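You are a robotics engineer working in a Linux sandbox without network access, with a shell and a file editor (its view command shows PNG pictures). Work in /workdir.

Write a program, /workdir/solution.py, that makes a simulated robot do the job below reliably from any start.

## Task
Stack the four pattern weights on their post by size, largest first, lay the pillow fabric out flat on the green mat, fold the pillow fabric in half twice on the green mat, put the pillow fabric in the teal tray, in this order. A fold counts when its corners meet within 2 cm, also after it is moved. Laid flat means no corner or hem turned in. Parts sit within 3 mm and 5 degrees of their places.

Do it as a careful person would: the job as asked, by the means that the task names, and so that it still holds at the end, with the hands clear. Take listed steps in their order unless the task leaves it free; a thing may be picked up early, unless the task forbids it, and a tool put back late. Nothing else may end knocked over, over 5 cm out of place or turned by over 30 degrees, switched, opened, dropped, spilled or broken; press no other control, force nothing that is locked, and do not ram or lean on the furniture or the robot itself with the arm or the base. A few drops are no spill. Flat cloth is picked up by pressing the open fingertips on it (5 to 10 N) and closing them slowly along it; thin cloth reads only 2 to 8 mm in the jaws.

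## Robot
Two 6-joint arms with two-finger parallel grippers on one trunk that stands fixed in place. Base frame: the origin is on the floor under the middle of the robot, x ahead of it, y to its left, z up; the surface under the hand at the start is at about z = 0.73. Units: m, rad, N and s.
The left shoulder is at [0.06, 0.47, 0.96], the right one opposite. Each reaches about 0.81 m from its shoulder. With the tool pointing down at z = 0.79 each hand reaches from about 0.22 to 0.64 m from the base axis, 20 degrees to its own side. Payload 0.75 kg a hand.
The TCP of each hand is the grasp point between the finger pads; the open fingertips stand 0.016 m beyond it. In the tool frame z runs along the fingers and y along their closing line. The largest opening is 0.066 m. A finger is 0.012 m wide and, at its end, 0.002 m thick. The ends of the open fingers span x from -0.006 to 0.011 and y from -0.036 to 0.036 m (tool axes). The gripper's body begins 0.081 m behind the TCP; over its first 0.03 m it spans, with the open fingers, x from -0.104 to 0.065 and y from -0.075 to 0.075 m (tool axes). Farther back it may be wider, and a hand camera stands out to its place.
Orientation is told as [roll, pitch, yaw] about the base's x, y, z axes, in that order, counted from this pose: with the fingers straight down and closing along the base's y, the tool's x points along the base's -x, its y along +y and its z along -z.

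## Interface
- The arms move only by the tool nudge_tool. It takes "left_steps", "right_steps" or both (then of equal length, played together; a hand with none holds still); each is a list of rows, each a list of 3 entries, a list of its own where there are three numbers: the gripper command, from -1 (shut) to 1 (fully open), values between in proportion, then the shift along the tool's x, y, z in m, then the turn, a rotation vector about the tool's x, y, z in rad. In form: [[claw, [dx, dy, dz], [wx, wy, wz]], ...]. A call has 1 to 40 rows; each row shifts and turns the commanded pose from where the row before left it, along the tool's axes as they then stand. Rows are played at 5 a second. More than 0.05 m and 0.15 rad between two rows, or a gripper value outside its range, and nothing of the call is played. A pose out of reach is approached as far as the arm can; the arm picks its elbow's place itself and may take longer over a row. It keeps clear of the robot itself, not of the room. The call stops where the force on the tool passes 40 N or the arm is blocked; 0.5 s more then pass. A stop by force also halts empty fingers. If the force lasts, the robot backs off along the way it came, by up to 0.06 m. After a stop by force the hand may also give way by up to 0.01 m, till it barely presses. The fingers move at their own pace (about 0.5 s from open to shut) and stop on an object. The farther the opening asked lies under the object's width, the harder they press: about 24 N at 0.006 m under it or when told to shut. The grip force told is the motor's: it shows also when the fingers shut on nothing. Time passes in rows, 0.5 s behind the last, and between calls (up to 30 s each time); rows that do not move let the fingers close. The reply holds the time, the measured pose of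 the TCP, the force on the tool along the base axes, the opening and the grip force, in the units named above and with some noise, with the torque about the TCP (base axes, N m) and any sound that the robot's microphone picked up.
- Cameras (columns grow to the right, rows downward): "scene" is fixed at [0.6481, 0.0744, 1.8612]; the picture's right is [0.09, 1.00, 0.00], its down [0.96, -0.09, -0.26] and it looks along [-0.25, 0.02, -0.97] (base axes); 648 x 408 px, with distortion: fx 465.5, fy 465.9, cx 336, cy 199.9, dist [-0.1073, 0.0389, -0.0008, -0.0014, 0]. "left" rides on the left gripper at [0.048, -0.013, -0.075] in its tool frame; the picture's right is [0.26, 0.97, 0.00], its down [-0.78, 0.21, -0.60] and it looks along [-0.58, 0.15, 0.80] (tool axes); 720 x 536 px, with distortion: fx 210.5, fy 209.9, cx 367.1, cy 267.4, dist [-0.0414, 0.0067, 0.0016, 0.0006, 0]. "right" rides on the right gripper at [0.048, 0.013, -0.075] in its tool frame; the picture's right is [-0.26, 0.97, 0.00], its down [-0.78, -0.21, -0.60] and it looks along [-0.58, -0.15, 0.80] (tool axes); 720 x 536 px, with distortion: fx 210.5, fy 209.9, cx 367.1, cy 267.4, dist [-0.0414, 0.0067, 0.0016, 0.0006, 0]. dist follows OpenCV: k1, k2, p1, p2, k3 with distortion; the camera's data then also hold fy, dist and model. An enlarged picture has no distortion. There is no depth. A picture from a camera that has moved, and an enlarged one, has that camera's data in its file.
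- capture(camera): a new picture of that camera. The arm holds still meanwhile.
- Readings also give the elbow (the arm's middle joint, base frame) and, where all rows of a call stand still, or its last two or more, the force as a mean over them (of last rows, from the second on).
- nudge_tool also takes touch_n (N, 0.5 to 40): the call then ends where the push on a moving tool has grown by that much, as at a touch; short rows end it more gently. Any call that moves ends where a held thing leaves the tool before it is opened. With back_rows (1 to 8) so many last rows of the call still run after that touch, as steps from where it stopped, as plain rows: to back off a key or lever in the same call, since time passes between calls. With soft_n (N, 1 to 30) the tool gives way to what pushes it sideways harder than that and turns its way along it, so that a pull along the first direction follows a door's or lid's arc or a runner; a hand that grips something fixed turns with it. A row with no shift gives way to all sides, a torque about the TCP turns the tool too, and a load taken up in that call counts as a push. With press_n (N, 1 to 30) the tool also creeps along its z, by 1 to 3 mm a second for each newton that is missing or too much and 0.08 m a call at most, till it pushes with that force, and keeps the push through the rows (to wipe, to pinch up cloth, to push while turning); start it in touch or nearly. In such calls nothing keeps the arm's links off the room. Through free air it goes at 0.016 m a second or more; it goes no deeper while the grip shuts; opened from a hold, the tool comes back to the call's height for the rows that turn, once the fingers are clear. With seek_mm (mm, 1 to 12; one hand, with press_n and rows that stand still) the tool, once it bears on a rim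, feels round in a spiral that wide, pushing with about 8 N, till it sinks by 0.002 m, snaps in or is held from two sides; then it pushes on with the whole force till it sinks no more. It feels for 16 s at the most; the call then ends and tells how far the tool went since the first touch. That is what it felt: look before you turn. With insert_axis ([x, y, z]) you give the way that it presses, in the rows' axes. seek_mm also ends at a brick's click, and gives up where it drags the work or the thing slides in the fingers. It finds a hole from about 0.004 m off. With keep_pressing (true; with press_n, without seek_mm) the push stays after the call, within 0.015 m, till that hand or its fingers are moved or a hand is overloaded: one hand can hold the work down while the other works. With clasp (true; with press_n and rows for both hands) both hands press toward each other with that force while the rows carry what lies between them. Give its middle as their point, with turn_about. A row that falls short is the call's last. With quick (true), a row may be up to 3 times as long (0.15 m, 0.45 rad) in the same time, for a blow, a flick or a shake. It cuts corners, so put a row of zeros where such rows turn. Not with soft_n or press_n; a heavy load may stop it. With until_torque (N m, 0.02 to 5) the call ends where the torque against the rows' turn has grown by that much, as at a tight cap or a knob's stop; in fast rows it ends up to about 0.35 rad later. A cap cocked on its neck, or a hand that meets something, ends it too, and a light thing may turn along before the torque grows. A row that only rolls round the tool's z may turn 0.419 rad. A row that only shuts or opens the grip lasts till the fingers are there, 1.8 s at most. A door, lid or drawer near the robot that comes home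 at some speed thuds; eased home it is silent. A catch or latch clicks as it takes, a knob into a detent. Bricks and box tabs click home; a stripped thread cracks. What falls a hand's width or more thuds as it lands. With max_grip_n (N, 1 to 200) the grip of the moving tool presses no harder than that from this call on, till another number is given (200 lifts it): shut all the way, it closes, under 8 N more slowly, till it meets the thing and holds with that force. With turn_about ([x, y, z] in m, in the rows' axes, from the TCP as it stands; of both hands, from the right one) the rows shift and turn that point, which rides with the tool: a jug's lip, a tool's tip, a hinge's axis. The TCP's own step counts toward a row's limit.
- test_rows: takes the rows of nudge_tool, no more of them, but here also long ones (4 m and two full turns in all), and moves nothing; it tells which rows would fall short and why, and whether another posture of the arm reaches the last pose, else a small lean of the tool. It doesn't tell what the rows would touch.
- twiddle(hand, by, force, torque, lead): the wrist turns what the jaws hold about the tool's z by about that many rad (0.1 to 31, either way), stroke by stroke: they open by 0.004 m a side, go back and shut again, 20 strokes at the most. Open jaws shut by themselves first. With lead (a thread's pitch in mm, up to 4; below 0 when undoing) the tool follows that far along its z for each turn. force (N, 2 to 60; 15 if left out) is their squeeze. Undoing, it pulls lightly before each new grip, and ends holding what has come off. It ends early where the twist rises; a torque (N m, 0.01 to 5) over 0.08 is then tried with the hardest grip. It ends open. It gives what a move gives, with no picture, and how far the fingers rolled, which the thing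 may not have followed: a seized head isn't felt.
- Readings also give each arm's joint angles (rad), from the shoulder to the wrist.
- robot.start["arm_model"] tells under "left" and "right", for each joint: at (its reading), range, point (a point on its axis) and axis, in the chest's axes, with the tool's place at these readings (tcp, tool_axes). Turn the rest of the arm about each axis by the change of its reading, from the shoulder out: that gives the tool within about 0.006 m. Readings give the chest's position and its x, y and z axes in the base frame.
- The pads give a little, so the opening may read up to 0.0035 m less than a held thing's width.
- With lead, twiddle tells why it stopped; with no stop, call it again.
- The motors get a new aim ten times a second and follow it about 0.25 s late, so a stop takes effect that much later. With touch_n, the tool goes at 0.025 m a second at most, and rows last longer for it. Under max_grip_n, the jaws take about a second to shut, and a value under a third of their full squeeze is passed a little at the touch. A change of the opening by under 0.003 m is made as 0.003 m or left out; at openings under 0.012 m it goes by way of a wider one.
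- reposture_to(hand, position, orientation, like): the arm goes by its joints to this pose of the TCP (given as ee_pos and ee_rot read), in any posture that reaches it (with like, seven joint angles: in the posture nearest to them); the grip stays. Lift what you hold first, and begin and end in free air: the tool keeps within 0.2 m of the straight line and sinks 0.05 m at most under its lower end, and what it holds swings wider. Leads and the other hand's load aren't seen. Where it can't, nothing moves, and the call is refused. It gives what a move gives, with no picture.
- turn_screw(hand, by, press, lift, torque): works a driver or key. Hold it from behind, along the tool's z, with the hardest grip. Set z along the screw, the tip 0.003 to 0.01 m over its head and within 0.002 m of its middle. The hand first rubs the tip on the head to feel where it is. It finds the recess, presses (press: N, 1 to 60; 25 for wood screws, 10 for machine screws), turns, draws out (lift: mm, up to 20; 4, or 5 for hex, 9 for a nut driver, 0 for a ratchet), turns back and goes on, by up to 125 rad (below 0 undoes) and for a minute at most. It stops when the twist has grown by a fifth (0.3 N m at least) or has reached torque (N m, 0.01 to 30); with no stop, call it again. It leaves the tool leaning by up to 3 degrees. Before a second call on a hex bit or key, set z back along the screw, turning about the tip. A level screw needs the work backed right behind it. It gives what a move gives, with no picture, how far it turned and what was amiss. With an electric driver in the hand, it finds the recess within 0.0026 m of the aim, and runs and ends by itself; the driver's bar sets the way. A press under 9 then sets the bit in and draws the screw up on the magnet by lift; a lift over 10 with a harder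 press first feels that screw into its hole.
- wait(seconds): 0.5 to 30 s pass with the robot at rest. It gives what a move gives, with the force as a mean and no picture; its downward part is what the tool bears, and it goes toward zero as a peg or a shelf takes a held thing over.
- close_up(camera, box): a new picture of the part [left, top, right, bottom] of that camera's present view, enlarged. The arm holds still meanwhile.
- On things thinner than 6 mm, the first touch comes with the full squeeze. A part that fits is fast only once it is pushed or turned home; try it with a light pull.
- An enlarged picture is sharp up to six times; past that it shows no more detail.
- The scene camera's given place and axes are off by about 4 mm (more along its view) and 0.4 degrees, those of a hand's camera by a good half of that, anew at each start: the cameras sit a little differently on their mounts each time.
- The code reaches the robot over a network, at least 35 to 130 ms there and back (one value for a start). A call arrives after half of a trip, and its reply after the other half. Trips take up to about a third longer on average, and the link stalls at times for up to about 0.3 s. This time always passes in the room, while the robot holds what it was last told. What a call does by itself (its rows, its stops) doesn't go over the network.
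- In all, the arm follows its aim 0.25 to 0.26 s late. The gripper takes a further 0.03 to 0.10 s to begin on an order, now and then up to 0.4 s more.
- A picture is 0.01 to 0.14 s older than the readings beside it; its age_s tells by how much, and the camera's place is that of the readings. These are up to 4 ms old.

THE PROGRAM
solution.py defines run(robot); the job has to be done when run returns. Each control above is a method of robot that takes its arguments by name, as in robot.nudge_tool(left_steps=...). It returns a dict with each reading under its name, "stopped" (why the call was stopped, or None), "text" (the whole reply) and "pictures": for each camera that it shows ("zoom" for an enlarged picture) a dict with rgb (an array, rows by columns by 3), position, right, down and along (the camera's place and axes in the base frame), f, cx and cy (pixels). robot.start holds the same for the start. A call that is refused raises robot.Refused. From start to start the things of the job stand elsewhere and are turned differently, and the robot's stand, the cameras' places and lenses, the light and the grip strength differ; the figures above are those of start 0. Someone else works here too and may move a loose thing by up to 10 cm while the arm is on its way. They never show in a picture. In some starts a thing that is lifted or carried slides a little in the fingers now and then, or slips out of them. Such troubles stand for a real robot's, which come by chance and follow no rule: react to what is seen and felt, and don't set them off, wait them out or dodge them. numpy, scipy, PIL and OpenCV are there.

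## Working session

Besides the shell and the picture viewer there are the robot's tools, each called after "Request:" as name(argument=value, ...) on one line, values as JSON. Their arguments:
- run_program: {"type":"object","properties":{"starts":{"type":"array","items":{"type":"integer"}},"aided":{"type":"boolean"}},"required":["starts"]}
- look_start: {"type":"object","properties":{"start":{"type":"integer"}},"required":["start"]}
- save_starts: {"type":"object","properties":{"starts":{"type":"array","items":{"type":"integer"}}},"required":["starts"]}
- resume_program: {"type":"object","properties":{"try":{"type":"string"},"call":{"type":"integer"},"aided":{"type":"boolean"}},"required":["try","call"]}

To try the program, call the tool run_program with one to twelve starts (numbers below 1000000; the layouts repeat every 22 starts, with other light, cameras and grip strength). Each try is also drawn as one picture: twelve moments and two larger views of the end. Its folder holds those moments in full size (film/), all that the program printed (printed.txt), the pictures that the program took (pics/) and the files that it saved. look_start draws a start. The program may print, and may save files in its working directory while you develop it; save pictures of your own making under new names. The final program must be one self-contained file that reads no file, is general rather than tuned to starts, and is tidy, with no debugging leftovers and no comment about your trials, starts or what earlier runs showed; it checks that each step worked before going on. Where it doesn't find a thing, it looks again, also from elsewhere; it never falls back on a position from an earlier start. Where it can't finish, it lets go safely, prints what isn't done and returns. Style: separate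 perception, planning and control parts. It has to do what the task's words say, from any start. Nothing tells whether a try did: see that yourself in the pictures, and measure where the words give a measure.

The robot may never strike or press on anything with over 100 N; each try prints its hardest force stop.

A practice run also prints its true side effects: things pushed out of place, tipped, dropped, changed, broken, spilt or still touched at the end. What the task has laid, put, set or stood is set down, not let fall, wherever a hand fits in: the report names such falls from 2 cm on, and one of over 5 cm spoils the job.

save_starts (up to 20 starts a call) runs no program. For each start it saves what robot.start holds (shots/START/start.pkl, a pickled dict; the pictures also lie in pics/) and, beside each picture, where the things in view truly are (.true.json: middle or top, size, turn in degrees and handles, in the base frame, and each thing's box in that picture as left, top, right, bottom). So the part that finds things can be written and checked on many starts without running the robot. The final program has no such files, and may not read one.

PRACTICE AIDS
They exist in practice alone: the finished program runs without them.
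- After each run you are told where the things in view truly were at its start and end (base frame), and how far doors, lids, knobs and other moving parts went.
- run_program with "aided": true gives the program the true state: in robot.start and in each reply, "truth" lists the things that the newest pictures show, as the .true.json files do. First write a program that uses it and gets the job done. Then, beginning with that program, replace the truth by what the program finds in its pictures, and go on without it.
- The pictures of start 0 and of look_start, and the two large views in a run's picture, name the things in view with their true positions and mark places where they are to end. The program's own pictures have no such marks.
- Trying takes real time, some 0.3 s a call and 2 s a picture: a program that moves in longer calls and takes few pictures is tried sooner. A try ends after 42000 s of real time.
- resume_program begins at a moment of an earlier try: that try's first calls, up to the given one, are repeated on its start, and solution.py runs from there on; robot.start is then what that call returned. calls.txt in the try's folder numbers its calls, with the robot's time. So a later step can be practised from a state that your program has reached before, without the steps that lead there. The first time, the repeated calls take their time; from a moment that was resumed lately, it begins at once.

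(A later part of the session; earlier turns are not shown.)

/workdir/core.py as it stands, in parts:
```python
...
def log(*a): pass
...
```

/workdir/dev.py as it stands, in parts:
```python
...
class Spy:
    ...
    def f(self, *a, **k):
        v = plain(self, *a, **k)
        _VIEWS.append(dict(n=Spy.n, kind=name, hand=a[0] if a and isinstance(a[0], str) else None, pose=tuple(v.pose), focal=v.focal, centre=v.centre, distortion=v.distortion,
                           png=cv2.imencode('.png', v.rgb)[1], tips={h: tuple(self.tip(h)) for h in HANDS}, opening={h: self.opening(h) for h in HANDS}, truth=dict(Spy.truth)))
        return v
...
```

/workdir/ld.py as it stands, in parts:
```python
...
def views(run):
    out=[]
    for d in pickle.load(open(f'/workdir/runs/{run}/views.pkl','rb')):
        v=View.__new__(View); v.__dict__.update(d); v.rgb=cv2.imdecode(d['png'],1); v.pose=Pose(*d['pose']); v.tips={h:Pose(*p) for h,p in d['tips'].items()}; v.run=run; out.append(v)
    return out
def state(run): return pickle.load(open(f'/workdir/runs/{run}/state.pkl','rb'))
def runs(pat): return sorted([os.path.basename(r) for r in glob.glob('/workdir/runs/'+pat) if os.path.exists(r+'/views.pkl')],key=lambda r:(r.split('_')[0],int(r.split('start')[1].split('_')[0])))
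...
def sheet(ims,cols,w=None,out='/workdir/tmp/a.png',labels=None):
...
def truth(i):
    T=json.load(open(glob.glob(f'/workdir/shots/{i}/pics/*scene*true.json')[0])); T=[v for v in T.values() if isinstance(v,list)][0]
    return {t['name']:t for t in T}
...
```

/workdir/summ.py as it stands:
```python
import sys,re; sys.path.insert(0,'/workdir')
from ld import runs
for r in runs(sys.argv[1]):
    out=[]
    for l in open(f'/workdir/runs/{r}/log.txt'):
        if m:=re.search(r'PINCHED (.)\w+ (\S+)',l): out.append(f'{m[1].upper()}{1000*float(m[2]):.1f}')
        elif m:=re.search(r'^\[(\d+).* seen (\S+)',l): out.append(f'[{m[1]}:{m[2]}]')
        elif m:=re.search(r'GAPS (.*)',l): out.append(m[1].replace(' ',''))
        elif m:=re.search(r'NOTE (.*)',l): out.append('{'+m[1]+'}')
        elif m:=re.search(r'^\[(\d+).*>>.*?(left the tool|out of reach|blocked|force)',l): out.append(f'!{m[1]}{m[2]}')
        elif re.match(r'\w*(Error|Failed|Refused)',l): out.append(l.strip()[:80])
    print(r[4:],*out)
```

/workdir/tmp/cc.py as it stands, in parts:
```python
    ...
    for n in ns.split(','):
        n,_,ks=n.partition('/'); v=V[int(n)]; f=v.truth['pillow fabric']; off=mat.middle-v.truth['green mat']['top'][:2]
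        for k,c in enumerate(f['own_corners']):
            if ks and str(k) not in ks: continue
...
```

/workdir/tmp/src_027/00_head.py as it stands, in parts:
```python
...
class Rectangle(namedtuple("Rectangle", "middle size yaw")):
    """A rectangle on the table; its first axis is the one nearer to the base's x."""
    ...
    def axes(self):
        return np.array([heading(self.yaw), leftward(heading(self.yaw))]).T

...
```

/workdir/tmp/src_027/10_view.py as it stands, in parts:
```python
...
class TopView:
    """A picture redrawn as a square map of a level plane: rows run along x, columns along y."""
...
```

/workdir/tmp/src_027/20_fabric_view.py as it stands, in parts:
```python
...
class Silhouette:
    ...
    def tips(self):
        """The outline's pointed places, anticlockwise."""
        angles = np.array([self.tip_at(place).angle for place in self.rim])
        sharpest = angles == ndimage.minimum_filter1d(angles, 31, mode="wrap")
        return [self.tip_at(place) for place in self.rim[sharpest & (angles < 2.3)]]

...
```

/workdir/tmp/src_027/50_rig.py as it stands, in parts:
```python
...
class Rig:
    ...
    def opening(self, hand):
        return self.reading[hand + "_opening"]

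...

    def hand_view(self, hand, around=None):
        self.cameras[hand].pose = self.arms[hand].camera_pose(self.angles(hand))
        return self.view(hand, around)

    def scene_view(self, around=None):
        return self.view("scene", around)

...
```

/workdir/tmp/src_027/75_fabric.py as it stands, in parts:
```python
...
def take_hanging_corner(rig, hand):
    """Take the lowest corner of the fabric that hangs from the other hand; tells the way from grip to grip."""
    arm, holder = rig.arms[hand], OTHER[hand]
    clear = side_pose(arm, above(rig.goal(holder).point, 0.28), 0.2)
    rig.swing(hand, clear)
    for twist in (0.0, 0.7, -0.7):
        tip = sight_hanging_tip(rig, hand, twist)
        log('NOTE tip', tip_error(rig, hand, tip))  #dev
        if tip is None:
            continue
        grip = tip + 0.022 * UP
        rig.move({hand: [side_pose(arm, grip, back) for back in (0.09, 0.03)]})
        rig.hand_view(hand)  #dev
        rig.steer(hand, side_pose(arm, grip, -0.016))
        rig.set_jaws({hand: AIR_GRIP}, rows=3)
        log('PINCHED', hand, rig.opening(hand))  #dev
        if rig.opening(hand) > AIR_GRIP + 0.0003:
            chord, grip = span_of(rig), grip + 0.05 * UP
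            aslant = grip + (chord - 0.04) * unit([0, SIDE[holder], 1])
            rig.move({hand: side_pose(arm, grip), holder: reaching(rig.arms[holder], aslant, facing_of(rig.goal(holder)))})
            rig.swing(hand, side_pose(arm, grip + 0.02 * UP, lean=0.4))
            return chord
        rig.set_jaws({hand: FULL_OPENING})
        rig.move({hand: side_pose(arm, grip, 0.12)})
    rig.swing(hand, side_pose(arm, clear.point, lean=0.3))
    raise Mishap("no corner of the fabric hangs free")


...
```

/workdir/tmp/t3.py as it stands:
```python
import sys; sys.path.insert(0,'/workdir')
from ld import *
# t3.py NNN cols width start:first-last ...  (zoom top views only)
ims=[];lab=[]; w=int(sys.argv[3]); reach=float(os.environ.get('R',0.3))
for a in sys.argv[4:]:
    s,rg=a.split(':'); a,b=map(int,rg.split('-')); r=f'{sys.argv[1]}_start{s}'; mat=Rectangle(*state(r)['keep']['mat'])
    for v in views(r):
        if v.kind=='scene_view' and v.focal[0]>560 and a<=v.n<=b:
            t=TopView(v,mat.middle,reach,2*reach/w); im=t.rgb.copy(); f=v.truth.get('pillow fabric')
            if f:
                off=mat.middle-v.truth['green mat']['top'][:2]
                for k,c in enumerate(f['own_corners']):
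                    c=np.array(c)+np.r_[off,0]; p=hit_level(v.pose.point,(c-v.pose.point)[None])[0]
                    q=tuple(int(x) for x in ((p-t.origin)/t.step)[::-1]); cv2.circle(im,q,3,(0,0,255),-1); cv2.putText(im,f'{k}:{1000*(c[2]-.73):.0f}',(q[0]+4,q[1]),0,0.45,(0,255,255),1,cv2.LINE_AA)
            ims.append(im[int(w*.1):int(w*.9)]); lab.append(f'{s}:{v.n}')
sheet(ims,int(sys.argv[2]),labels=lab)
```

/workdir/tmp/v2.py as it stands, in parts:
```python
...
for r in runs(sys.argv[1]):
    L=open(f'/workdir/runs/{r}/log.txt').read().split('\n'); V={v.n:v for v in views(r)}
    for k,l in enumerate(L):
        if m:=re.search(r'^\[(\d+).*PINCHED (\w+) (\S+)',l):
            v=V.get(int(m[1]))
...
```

View /workdir/tmp/a.png

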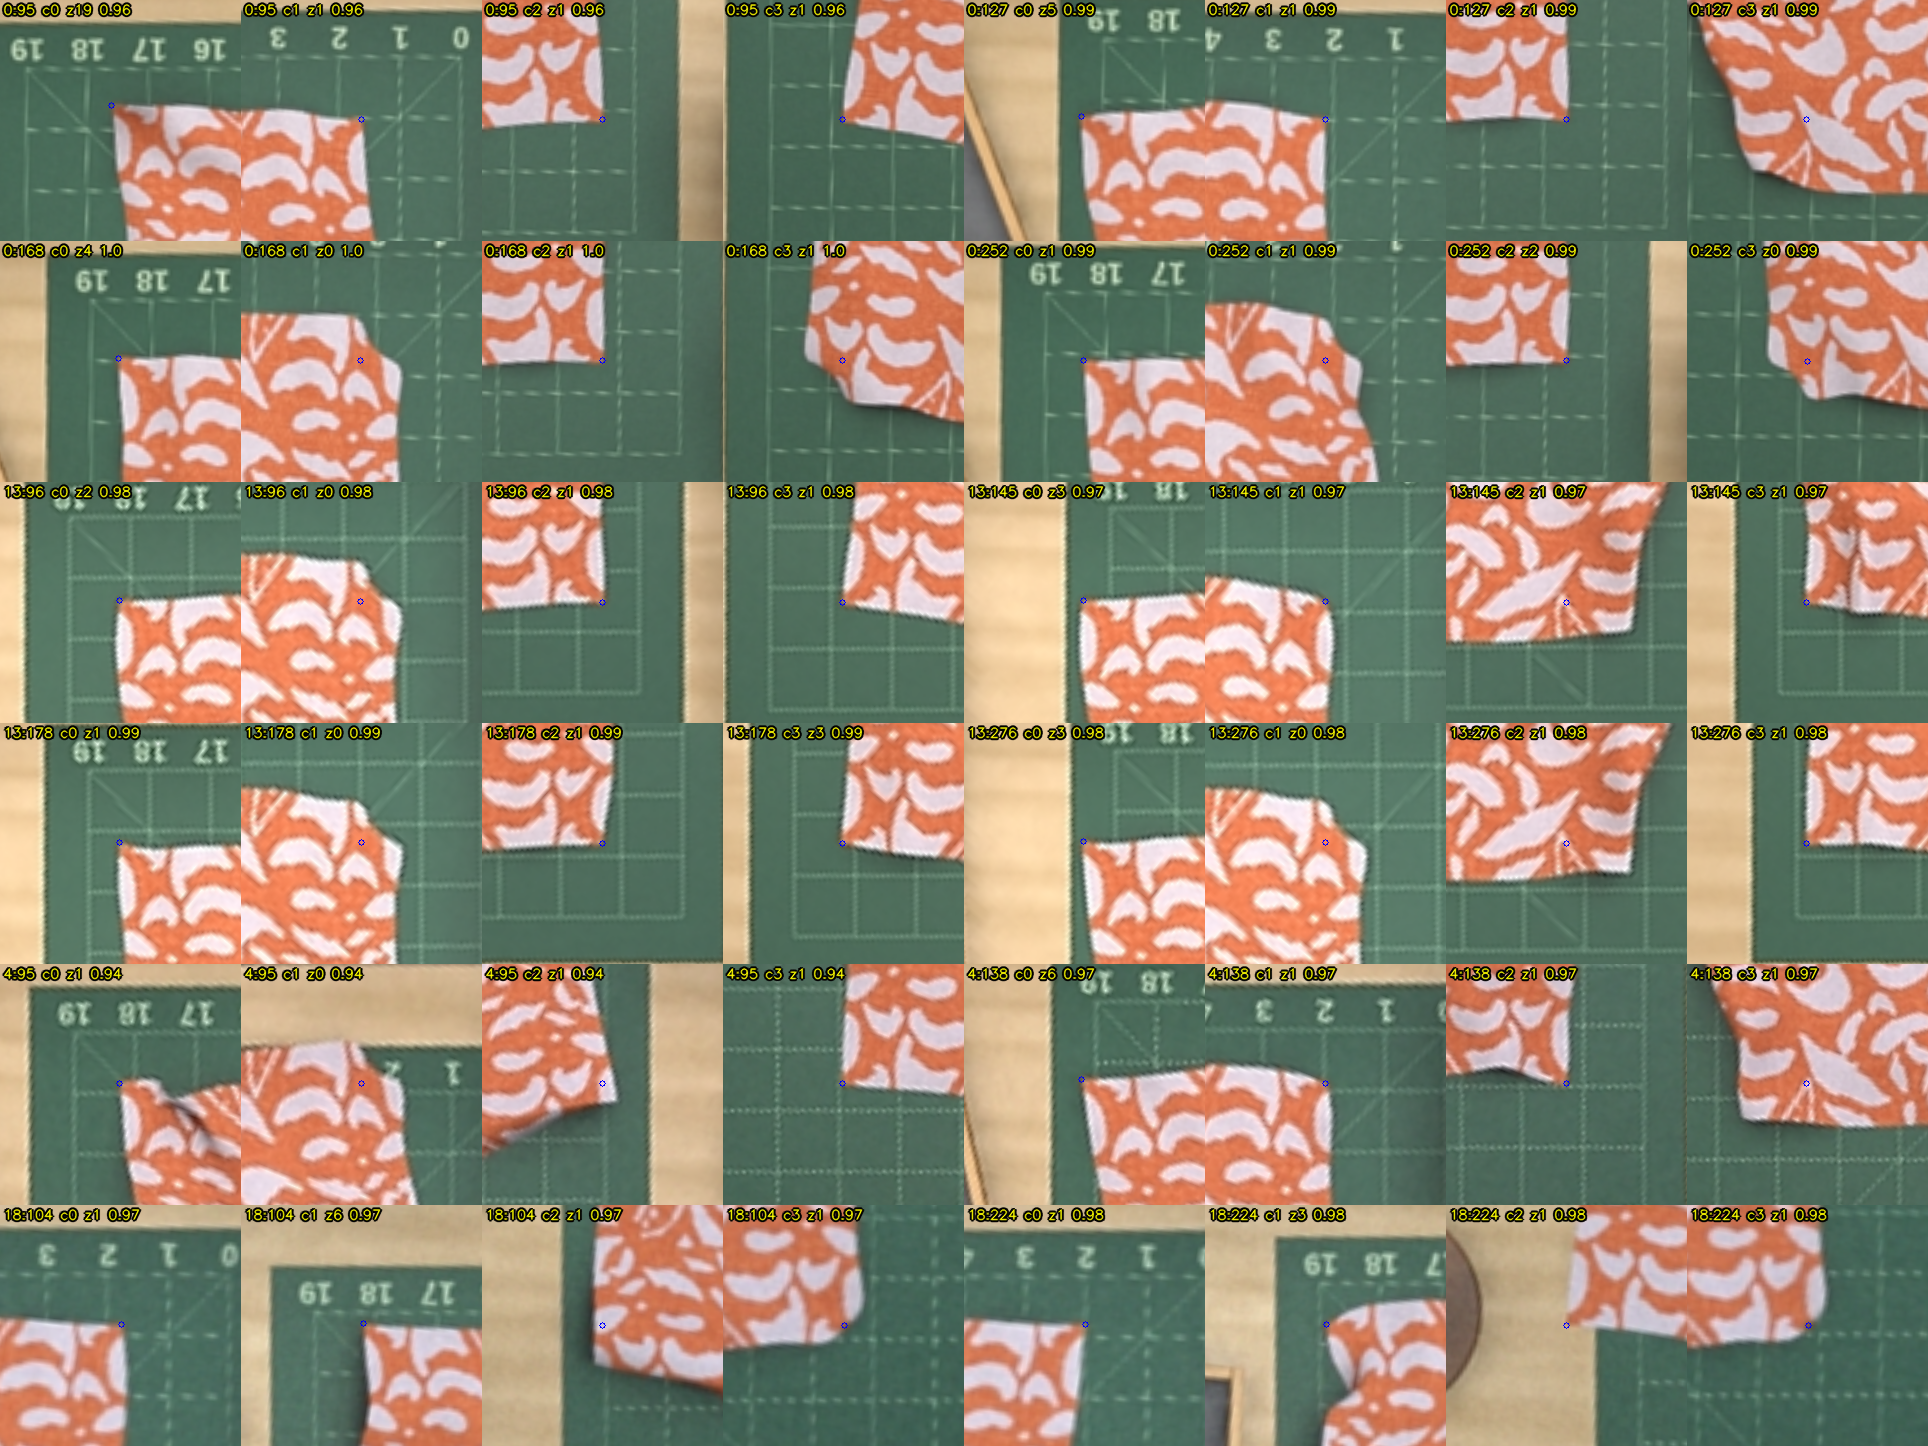

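```bash
cd /workdir && python summ.py '027*' | grep -E "^start(1|2|5|7|8|10) " | cut -c1-900; R=0.33 python tmp/t3.py 027 7 274 1:60-135 8:60-130 2:60-150 5:60-150 7:60-150 10:60-150
```

```text
start1 [39:0.0373] [173,173,202,172,250,259] {[35, 109, 78, 116] 18 -272} L2.7 {tip [261,307,202,119][-2,1,1]} R1.7 [71:0.0539] {l0:386 r1:14 0.329 c0:2} L2.4 [86:0.1167] {dis 0.16 c2:2 c3:1} [90:0.1089] {dis 0.69 c2:65 c3:1} [94:0.1078] {dis 0.8 c2:65 c3:1} [102:0.1129] [354,272,294,296,384,470] {[98, 128, 125, 114] 14 19} {relay -1} R2.0 !115left the tool L2.4 !123left the tool [126:0.1069] {dis 0.75 c2:67 c3:1} !127left the tool [133:0.1065] {dis 0.75 c2:66 c3:2} !134left the tool [140:0.1059] {dis 0.78 c2:67 c3:1} [151:0.1146] [402,260,292,308,418,468] {[93, 123, 128, 102] 10 -18} {relay -1} R3.4 L2.4 !169left the tool [172:0.1053] {dis 0.68 c2:67 c3:2} !173left the tool !174left the tool [180:0.1185] {dis 0.43 c2:23 c3:1} !181left the tool [187:0.1198] {dis 0.26 c2:58 c3:2} !188left the tool !191left the tool [200:0.1279] [379,246,426,303,507,463] {[105, 102, 127, 114] 8 -52} {relay
start2 [39:0.0354] [173,173,201,173,250,259] {[117, 104, 96, 76] 15 -234} L1.4 {tip [525,531,532,522]None} {tip [527,533,534,524][-176,9,92]} R0.0 {tip [526,532,533,523]None} {MISHAP no corner of the fabric hangs free} [92:0.0358] [173,173,204,173,252,259] {[135, 106, 100, 72] 16 -233} L2.4 {tip [355,127,118,339][1,-7,0]} R2.0 [123:0.0355] {l1:443 r0:89 0.364 c1:10} L2.4 [136:0.0486] {dis 3.59 c0:96 c3:42} [140:0.0438] {dis 2.65 c0:15 c3:86} [144:0.0442] {dis 3.15 c0:19 c3:81} [154:0.0481] [345,135,163,75,232,287] {[127, 131, 149, 108] 22 -26} L2.4 {tip [334,68,153,326][-6,16,9]} R2.0 [186:0.0384] {l3:463 r0:26 0.240 c3:26} L2.7 [204:0.0614] {l2:360 r0:25 0.391 c2:4} L2.0 [215:0.0438] {dis 2.6 c0:134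 c1:16} [219:0.0451] {dis 2.29 c0:98 c1:15} [223:0.0452] {dis 2.31 c0:99 c1:15} [233:0.0529] [369,245,266,271,447,99] {[83, 163, 147, 82] 42 11} {FLAT',round(Spy.t))}
start5 [39:0.0353] [173,174,202,173,251,260] {[102, 112, 100, 75] 14 -257} L2.9 {tip [267,261,159,123][-3,0,1]} R0.0 {tip [276,266,154,137][-2,-4,2]} R1.8 [86:0.045] {l2:426 r0:19 0.239 c1:2} L2.5 [102:0.0606] {MISHAP the fabric shows no long hem} [111:0.052] [353,80,236,183,419,175] {[68, 172, 93, 101] 9 36} L3.6 {tip [367,166,13,305][-3,1,3]} R1.4 [143:0.0512] {MISHAP the fabric shows no long hem} [152:0.0378] [319,134,230,199,421,123] {[103, 146, 172, 100] 4 14} L2.2 {tip [516,533,547,549]None} {tip [516,533,547,549]None} {tip [516,533,547,549]None} {MISHAP no corner of the fabric hangs free} [177:0.0388] [320,147,239,199,427,124] {[106, 137, 99, 157] 1 16} L1.1 {tip [514,534,545,546]None} {tip [514,534,545,546]None} {tip [514,534,545,546]None} {MISHAP no corner of the fabric hangs free} [202:0.0388] [322,143,238,201,419,124] {[100, 140, 104, 139] 3 15} L1.8 {tip [513,534,545,546]None
start7 [39:0.0357] [174,174,203,173,251,260] {[107, 118, 104, 79] 15 -189} L2.5 !47left the tool {tip [288,309,203,162][-3,-3,3]} R0.0 {tip [296,307,196,171][9,-3,0]} R0.0 {tip [288,305,203,158][-3,-1,2]} R0.9 {MISHAP no corner of the fabric hangs free} [105:0.0341] [83,31,125,112,111,103] {[118, 139, 135, 141] 15 24} L1.7 {tip [546,547,539,546]None} {tip [546,547,539,546]None} {tip [546,547,539,546]None} {MISHAP no corner of the fabric hangs free} [131:0.0345] [70,29,126,99,95,102] {[115, 120, 134, 150] 16 23} L1.5 {tip [545,547,538,546]None} {tip [545,547,538,546]None} {tip [545,547,538,546]None} {MISHAP no corner of the fabric hangs free} [156:0.0348] [70,29,125,99,95,102] {[115, 126, 136, 143] 16 23} L2.5 {tip [468,208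,-2,413][61,38,4]} R0.0 {tip [486,205,27,412][-3,2,3]} R1.3 [205:0.0498] {MISHAP the fabric shows no long hem} [214:0.0459] [292,150,226,159,385,152] {[111, 94, 156, 14
start8 [39:0.036] [173,173,202,173,251,260] {[91, 104, 122, 79] 19 -181} L7.6 {tip [240,312,206,112][-3,-3,3]} R1.4 [72:0.0541] {l0:405 r1:22 0.362 c0:1} L2.5 [86:0.1004] {dis 0.0 c2:30 c3:29} [94:0.1128] [407,243,428,230,492,467] {[93, 108, 106, 89] 23 10} {relay 1} R3.2 L4.1 [120:0.0855] {dis 0.0 c1:23 c0:2} [131:0.1055] [428,215,432,210,507,451] {[114, 93, 100, 79] 6 23} {relay -1} R2.8 L2.3 [151:0.0911] {dis 0.0 c2:31 c3:39} [159:0.1063] [387,220,426,210,486,430] {[113, 96, 104, 97] 16 -9} {relay 1} R4.4 L1.8 [184:0.0834] {dis 0.02 c1:11 c0:28} [188:0.0827] {dis 0.06 c1:10 c0:28} [192:0.0828] {dis 0.0 c1:11 c0:27} [204:0.0992] [422,200,423,148,462,450] {[98, 102, 114, 97] 15 14} {relay -1} R4.1 !218left the tool L2.3 [228:0.0873] {dis 0.0 c2:29 c3:31} [236:0.1014] [374,178,425,162,456,411] {[121, 101, 107, 100] 9 7} {FLAT',round(Spy.t))}
start10 [39:0.0337] [173,174,202,173,250,260] {[141, 97, 93, 76] 17 -239} L2.5 {tip [267,320,208,131][6,0,1]} R3.9 [71:0.037] {l0:453 r1:42 0.280 c0:63} !78left the tool L2.1 [91:0.0361] {l3:426 r1:41 0.324 c3:3} !97left the tool L2.5 [107:0.0542] {dis 2.11 c2:2 c0:4} [111:0.0544] {dis 1.22 c1:86 c0:3} [115:0.0533] {dis 1.19 c1:123 c0:3} [128:0.0643] [409,279,265,305,131,397] {[105, 176, 93, 88] 49 32} L2.3 {tip [618,618,615,618]None} {tip [626,626,623,626]None} {tip [620,620,617,620]None} {MISHAP no corner of the fabric hangs free} [177:0.0644] [410,279,267,309,132,398] {[105, 178, 93, 87] 49 32} !186left the tool L2.3 {tip [-9,366,491,268][1,3,15]} R1.7 [214:0.0498] {l3:411 r2:32 0.347 c3:3} L2.3 [226:0.1117] {dis 0.34 c1:20 c0:2} [230:0.114] {dis 0.26 c1:22 c0:2} [234:0.114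] {dis 0.22 c1:24 c0:3} [244:0.1285] [411,252,423,307,533,467] {[103, 124, 101, 94] 10 29} {FLAT',round(Spy.t))}
```

View /workdir/tmp/a.png

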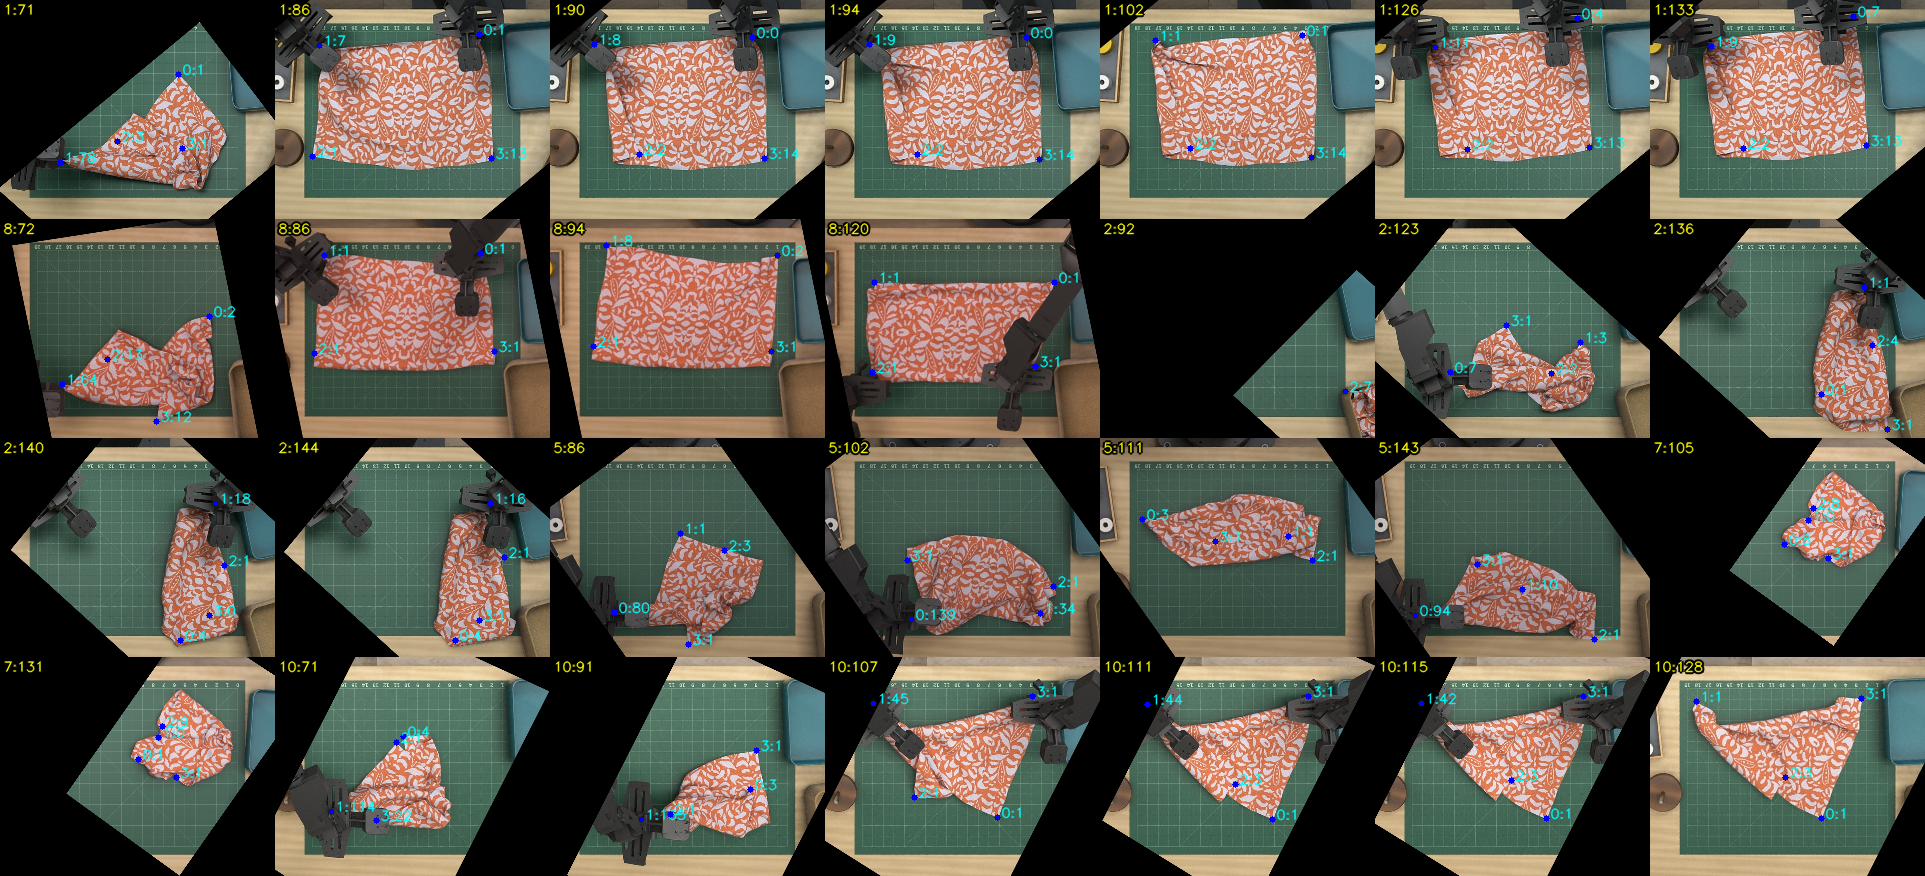

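```bash
cd /workdir && cat > tmp/fp.py <<'E'
import sys; sys.path.insert(0,'/workdir')
from ld import *
ims=[];lab=[]
for r in runs('027*'):
    V=views(r); s=r.split('start')[1]
    k=[i for i,v in enumerate(V) if v.n>=39 and v.kind=='scene_view'][0]
    z=V[k]; f=z.truth['pillow fabric']; mat=Rectangle(*state(r)['keep']['mat']); off=mat.middle-z.truth['green mat']['top'][:2]
    h=[v for v in V[k:] if v.kind=='hand_view'][0]
    t=TopView(z,np.array(f['centre'][:2])+off,0.15,0.3/320,0.02); im=t.rgb.copy()
    px=lambda p: tuple(int(x) for x in ((p[:2]-t.origin)/t.step)[::-1])
    for j,c in enumerate(f['own_corners']): cv2.putText(im,str(j),px(np.array(c)[:2]+off),0,0.5,(0,0,255),2)
    p=h.tips[h.hand]; cv2.line(im,px(p.point-0.02*p.axes[:,1]),px(p.point+0.02*p.axes[:,1]),(0,0,255),2)
    ims+= [im,cv2.resize(h.rgb[60:480,150:570],(320,320))]; lab+=[s,f'{s} {h.opening[h.hand]}']
sheet(ims,6,labels=lab)
E
python tmp/fp.py
```

```text
(no output)
```

View /workdir/tmp/a.png

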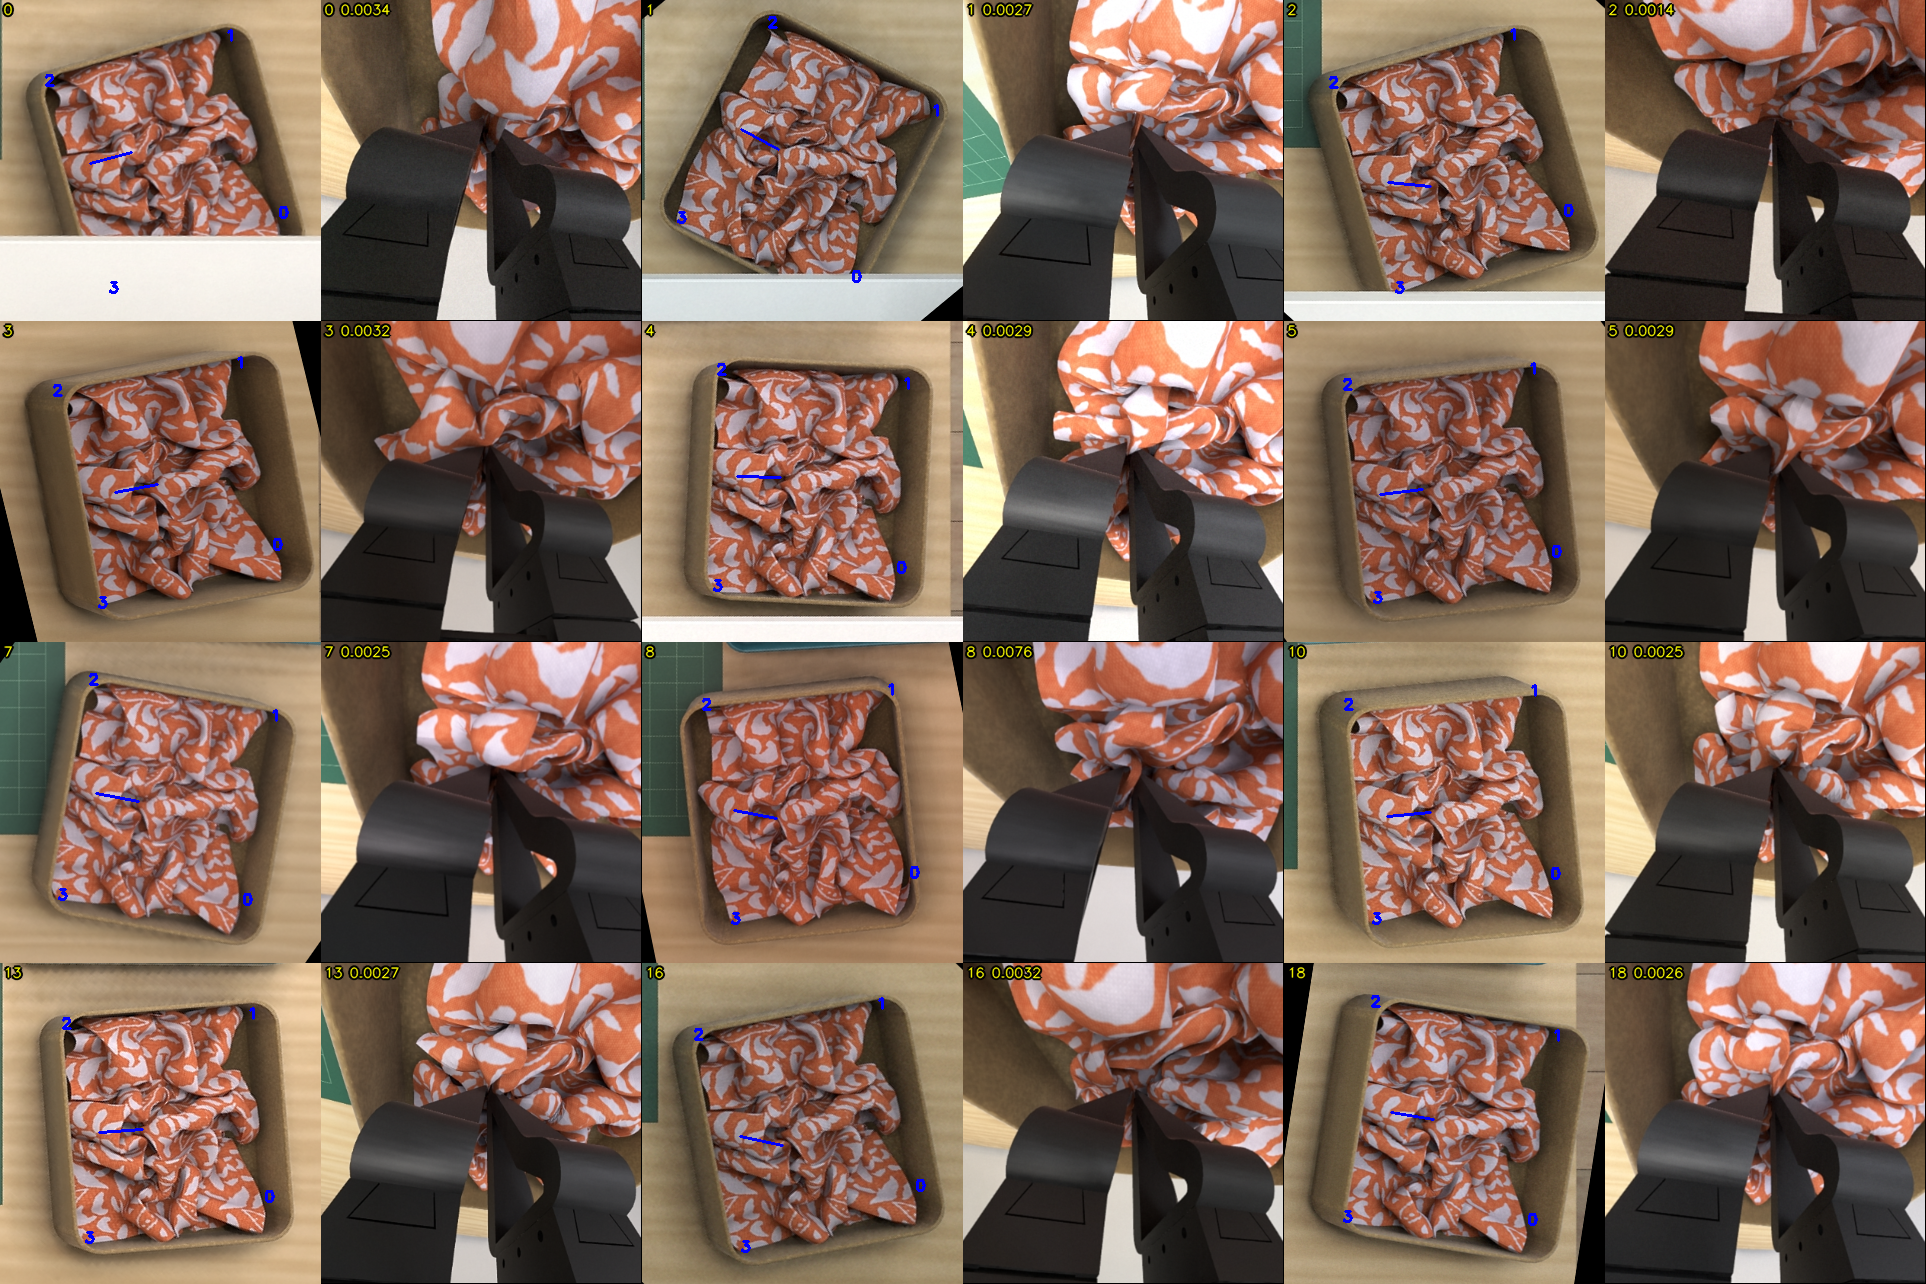

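```bash
cd /workdir && cat > tmp/ag.py <<'E'
import sys,re; sys.path.insert(0,'/workdir')
from ld import *
ims=[];lab=[]
for r in runs(sys.argv[1]+'*'):
    V=views(r); s=r.split('start')[1]; L=open(f'/workdir/runs/{r}/log.txt').read().split('\n'); c=0
    for i,l in enumerate(L):
        if 'NOTE tip' in l and 'None' not in l and c<3:
            m=[re.search(r'^\[(\d+).*PINCHED (\w+) (\S+)',x) for x in L[i:i+4]]; m=[x for x in m if x]
            if not m: continue
            m=m[0]; n=int(m[1]); 
            if n>125: continue
            v=[v for v in V if v.n<n and v.hand==m[2]][-1]; im=v.rgb.copy(); c+=1
            off=state(r)['keep']['off']
            for j,p in enumerate(v.truth['pillow fabric']['own_corners']):
                q=v.project(np.array(p)+off); q=np.ravel(q); cv2.circle(im,(int(q[0]),int(q[1])),3,(0,0,255),-1); cv2.putText(im,str(j),(int(q[0])+4,int(q[1])),0,0.6,(0,0,255),2)
            ims.append(cv2.resize(im[::-1,::-1][20:400,170:550],(320,320))); lab.append(f'{s}:{n} {m[3]}')
sheet(ims,6,labels=lab)
E
grep -n "def " src/10_view.py src/15_things.py src/30_arm.py src/60_calib.py src/65_weights.py; python tmp/ag.py 027
```

```text
src/10_view.py:6:    def __init__(self, picture):
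src/10_view.py:15:    def size(self):
src/10_view.py:18:    def pixels(self, points):
src/10_view.py:29:    def rays(self, pixels):
src/10_view.py:35:    def box_around(self, points):
src/10_view.py:42:    def sample(self, points, image=None):
src/10_view.py:48:def hit_level(origin, rays, height=0.0):
src/10_view.py:56:    def __init__(self, view, middle, reach, step, height=0.0):
src/10_view.py:63:    def disc(self, diameter):
src/10_view.py:67:    def opened(self, mask, diameter):
src/10_view.py:70:    def closed(self, mask, diameter):
src/10_view.py:73:    def area(self, mask):
src/10_view.py:76:    def patches(self, mask, least_area):
src/10_view.py:82:    def outline(self, mask):
src/10_view.py:88:def hue_saturation_value(rgb):
src/10_view.py:93:def mat_coloured(rgb):
src/10_view.py:98:def wood_coloured(rgb):
src/10_view.py:103:def find_mat(view):
src/10_view.py:112:def grid_line_pixels(rgb):
src/10_view.py:131:def camera_pose_on_mat(view, mat, far_off=False):
src/10_view.py:151:    def in_cells(guess):
src/10_view.py:155:    def miss(guess):
src/10_view.py:159:    def phases(guess):
src/10_view.py:177:def match_mat_outline(view, mat, pose):
src/10_view.py:184:    def misfit(shift):
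src/15_things.py:4:    def __init__(self, view, middle, spread, size, step, height):
src/15_things.py:13:    def match(self, outline, normals):
src/15_things.py:27:def find_disc(view, near, spread, diameters, height, step=0.001):
src/15_things.py:34:def find_rim(view, near, spread, size, height):
src/15_things.py:41:    def best_of(yaws):
src/15_things.py:49:def teal_patch(view):
src/15_things.py:57:def find_weight(view, diameter, near, spread, foot, step=0.0007):
src/15_things.py:62:def find_post(view, near, spread, step=0.0005, least_score=0.45):
src/15_things.py:78:    def __init__(self, mat):
src/15_things.py:85:    def obstacles(self):
src/15_things.py:90:    def vessel_at(self, place):
src/15_things.py:93:    def floor_at(self, place):
src/15_things.py:97:    def see_post(self, view):
src/15_things.py:102:    def see_vessel(self, view, name, near, spread=0.12):
src/15_things.py:110:    def see_weight(self, view, diameter, near, spread, step=0.0007):
src/30_arm.py:11:    def __init__(self, told, chest):
src/30_arm.py:25:    def chain(self, angles):
src/30_arm.py:35:    def read_pose(self, angles):
src/30_arm.py:38:    def tip_pose(self, angles, errors=None):
src/30_arm.py:49:    def camera_pose(self, angles, errors=None):
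src/30_arm.py:55:    def calibrate(self, angles, camera):
src/30_arm.py:59:        def misfit(scaled):
src/30_arm.py:70:    def solve(self, goal, seed, forward=None, ease=0.004):
src/30_arm.py:92:    def overreach(self, point, axes):
src/30_arm.py:101:    def within(self, place, radius):
src/30_arm.py:105:    def outward(self, place):
src/30_arm.py:109:def plan_leg(arms, angles, goals, stride):
src/30_arm.py:123:def hand_axes(facing, lean=0.0, toward=None):
src/60_calib.py:3:def park(rig, hands=HANDS):
src/60_calib.py:18:def calibrate(rig):
src/65_weights.py:1:def survey(rig, table):
src/65_weights.py:19:def seek_weight(rig, table, diameter):
src/65_weights.py:32:def take_weight(rig, table, diameter):
src/65_weights.py:58:def sight_post(rig, table, diameter):
src/65_weights.py:84:def thread_weight(rig, table, diameter, seat):
src/65_weights.py:91:    def lower_to(height, speed=0.05):
src/65_weights.py:105:def is_stacked(rig, table, diameter, seat):
src/65_weights.py:118:def stack_weight(rig, table, diameter, seat):
src/65_weights.py:136:def stack_weights(rig, table):Traceback (most recent call last):
  File "/workdir/tmp/ag.py", line 15, in <module>
    q=v.project(np.array(p)+off); q=np.ravel(q); cv2.circle(im,(int(q[0]),int(q[1])),3,(0,0,255),-1); cv2.putText(im,str(j),(int(q[0])+4,int(q[1])),0,0.6,(0,0,255),2)
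      ^^^^^^^^^
AttributeError: 'View' object has no attribute 'project'
```

View /workdir/tmp/a.png

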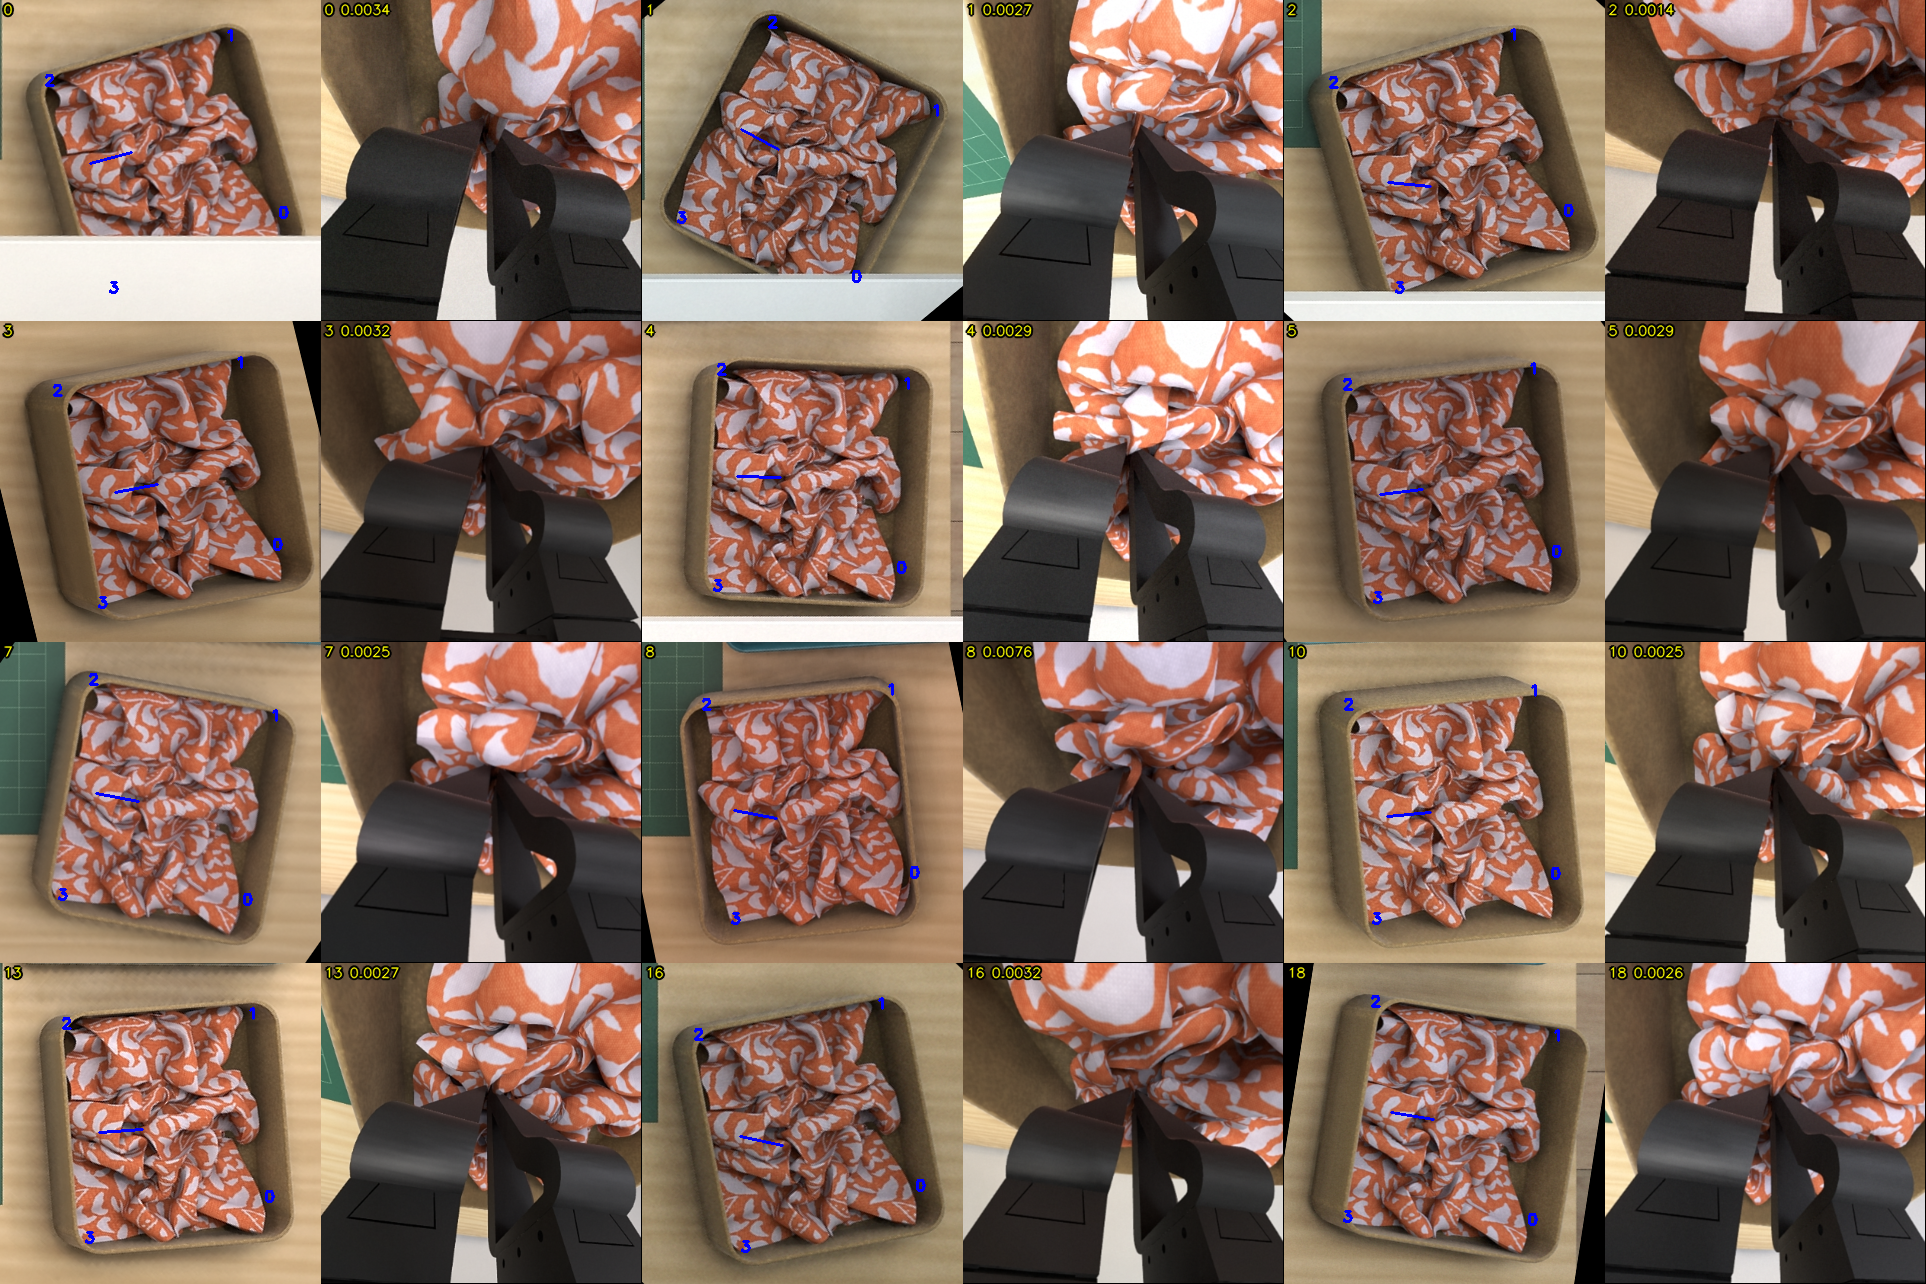

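```bash
cd /workdir && sed -i 's/v.project(/v.pixels(/' tmp/ag.py && python tmp/ag.py 027 && echo ok
```

```text
ok
```

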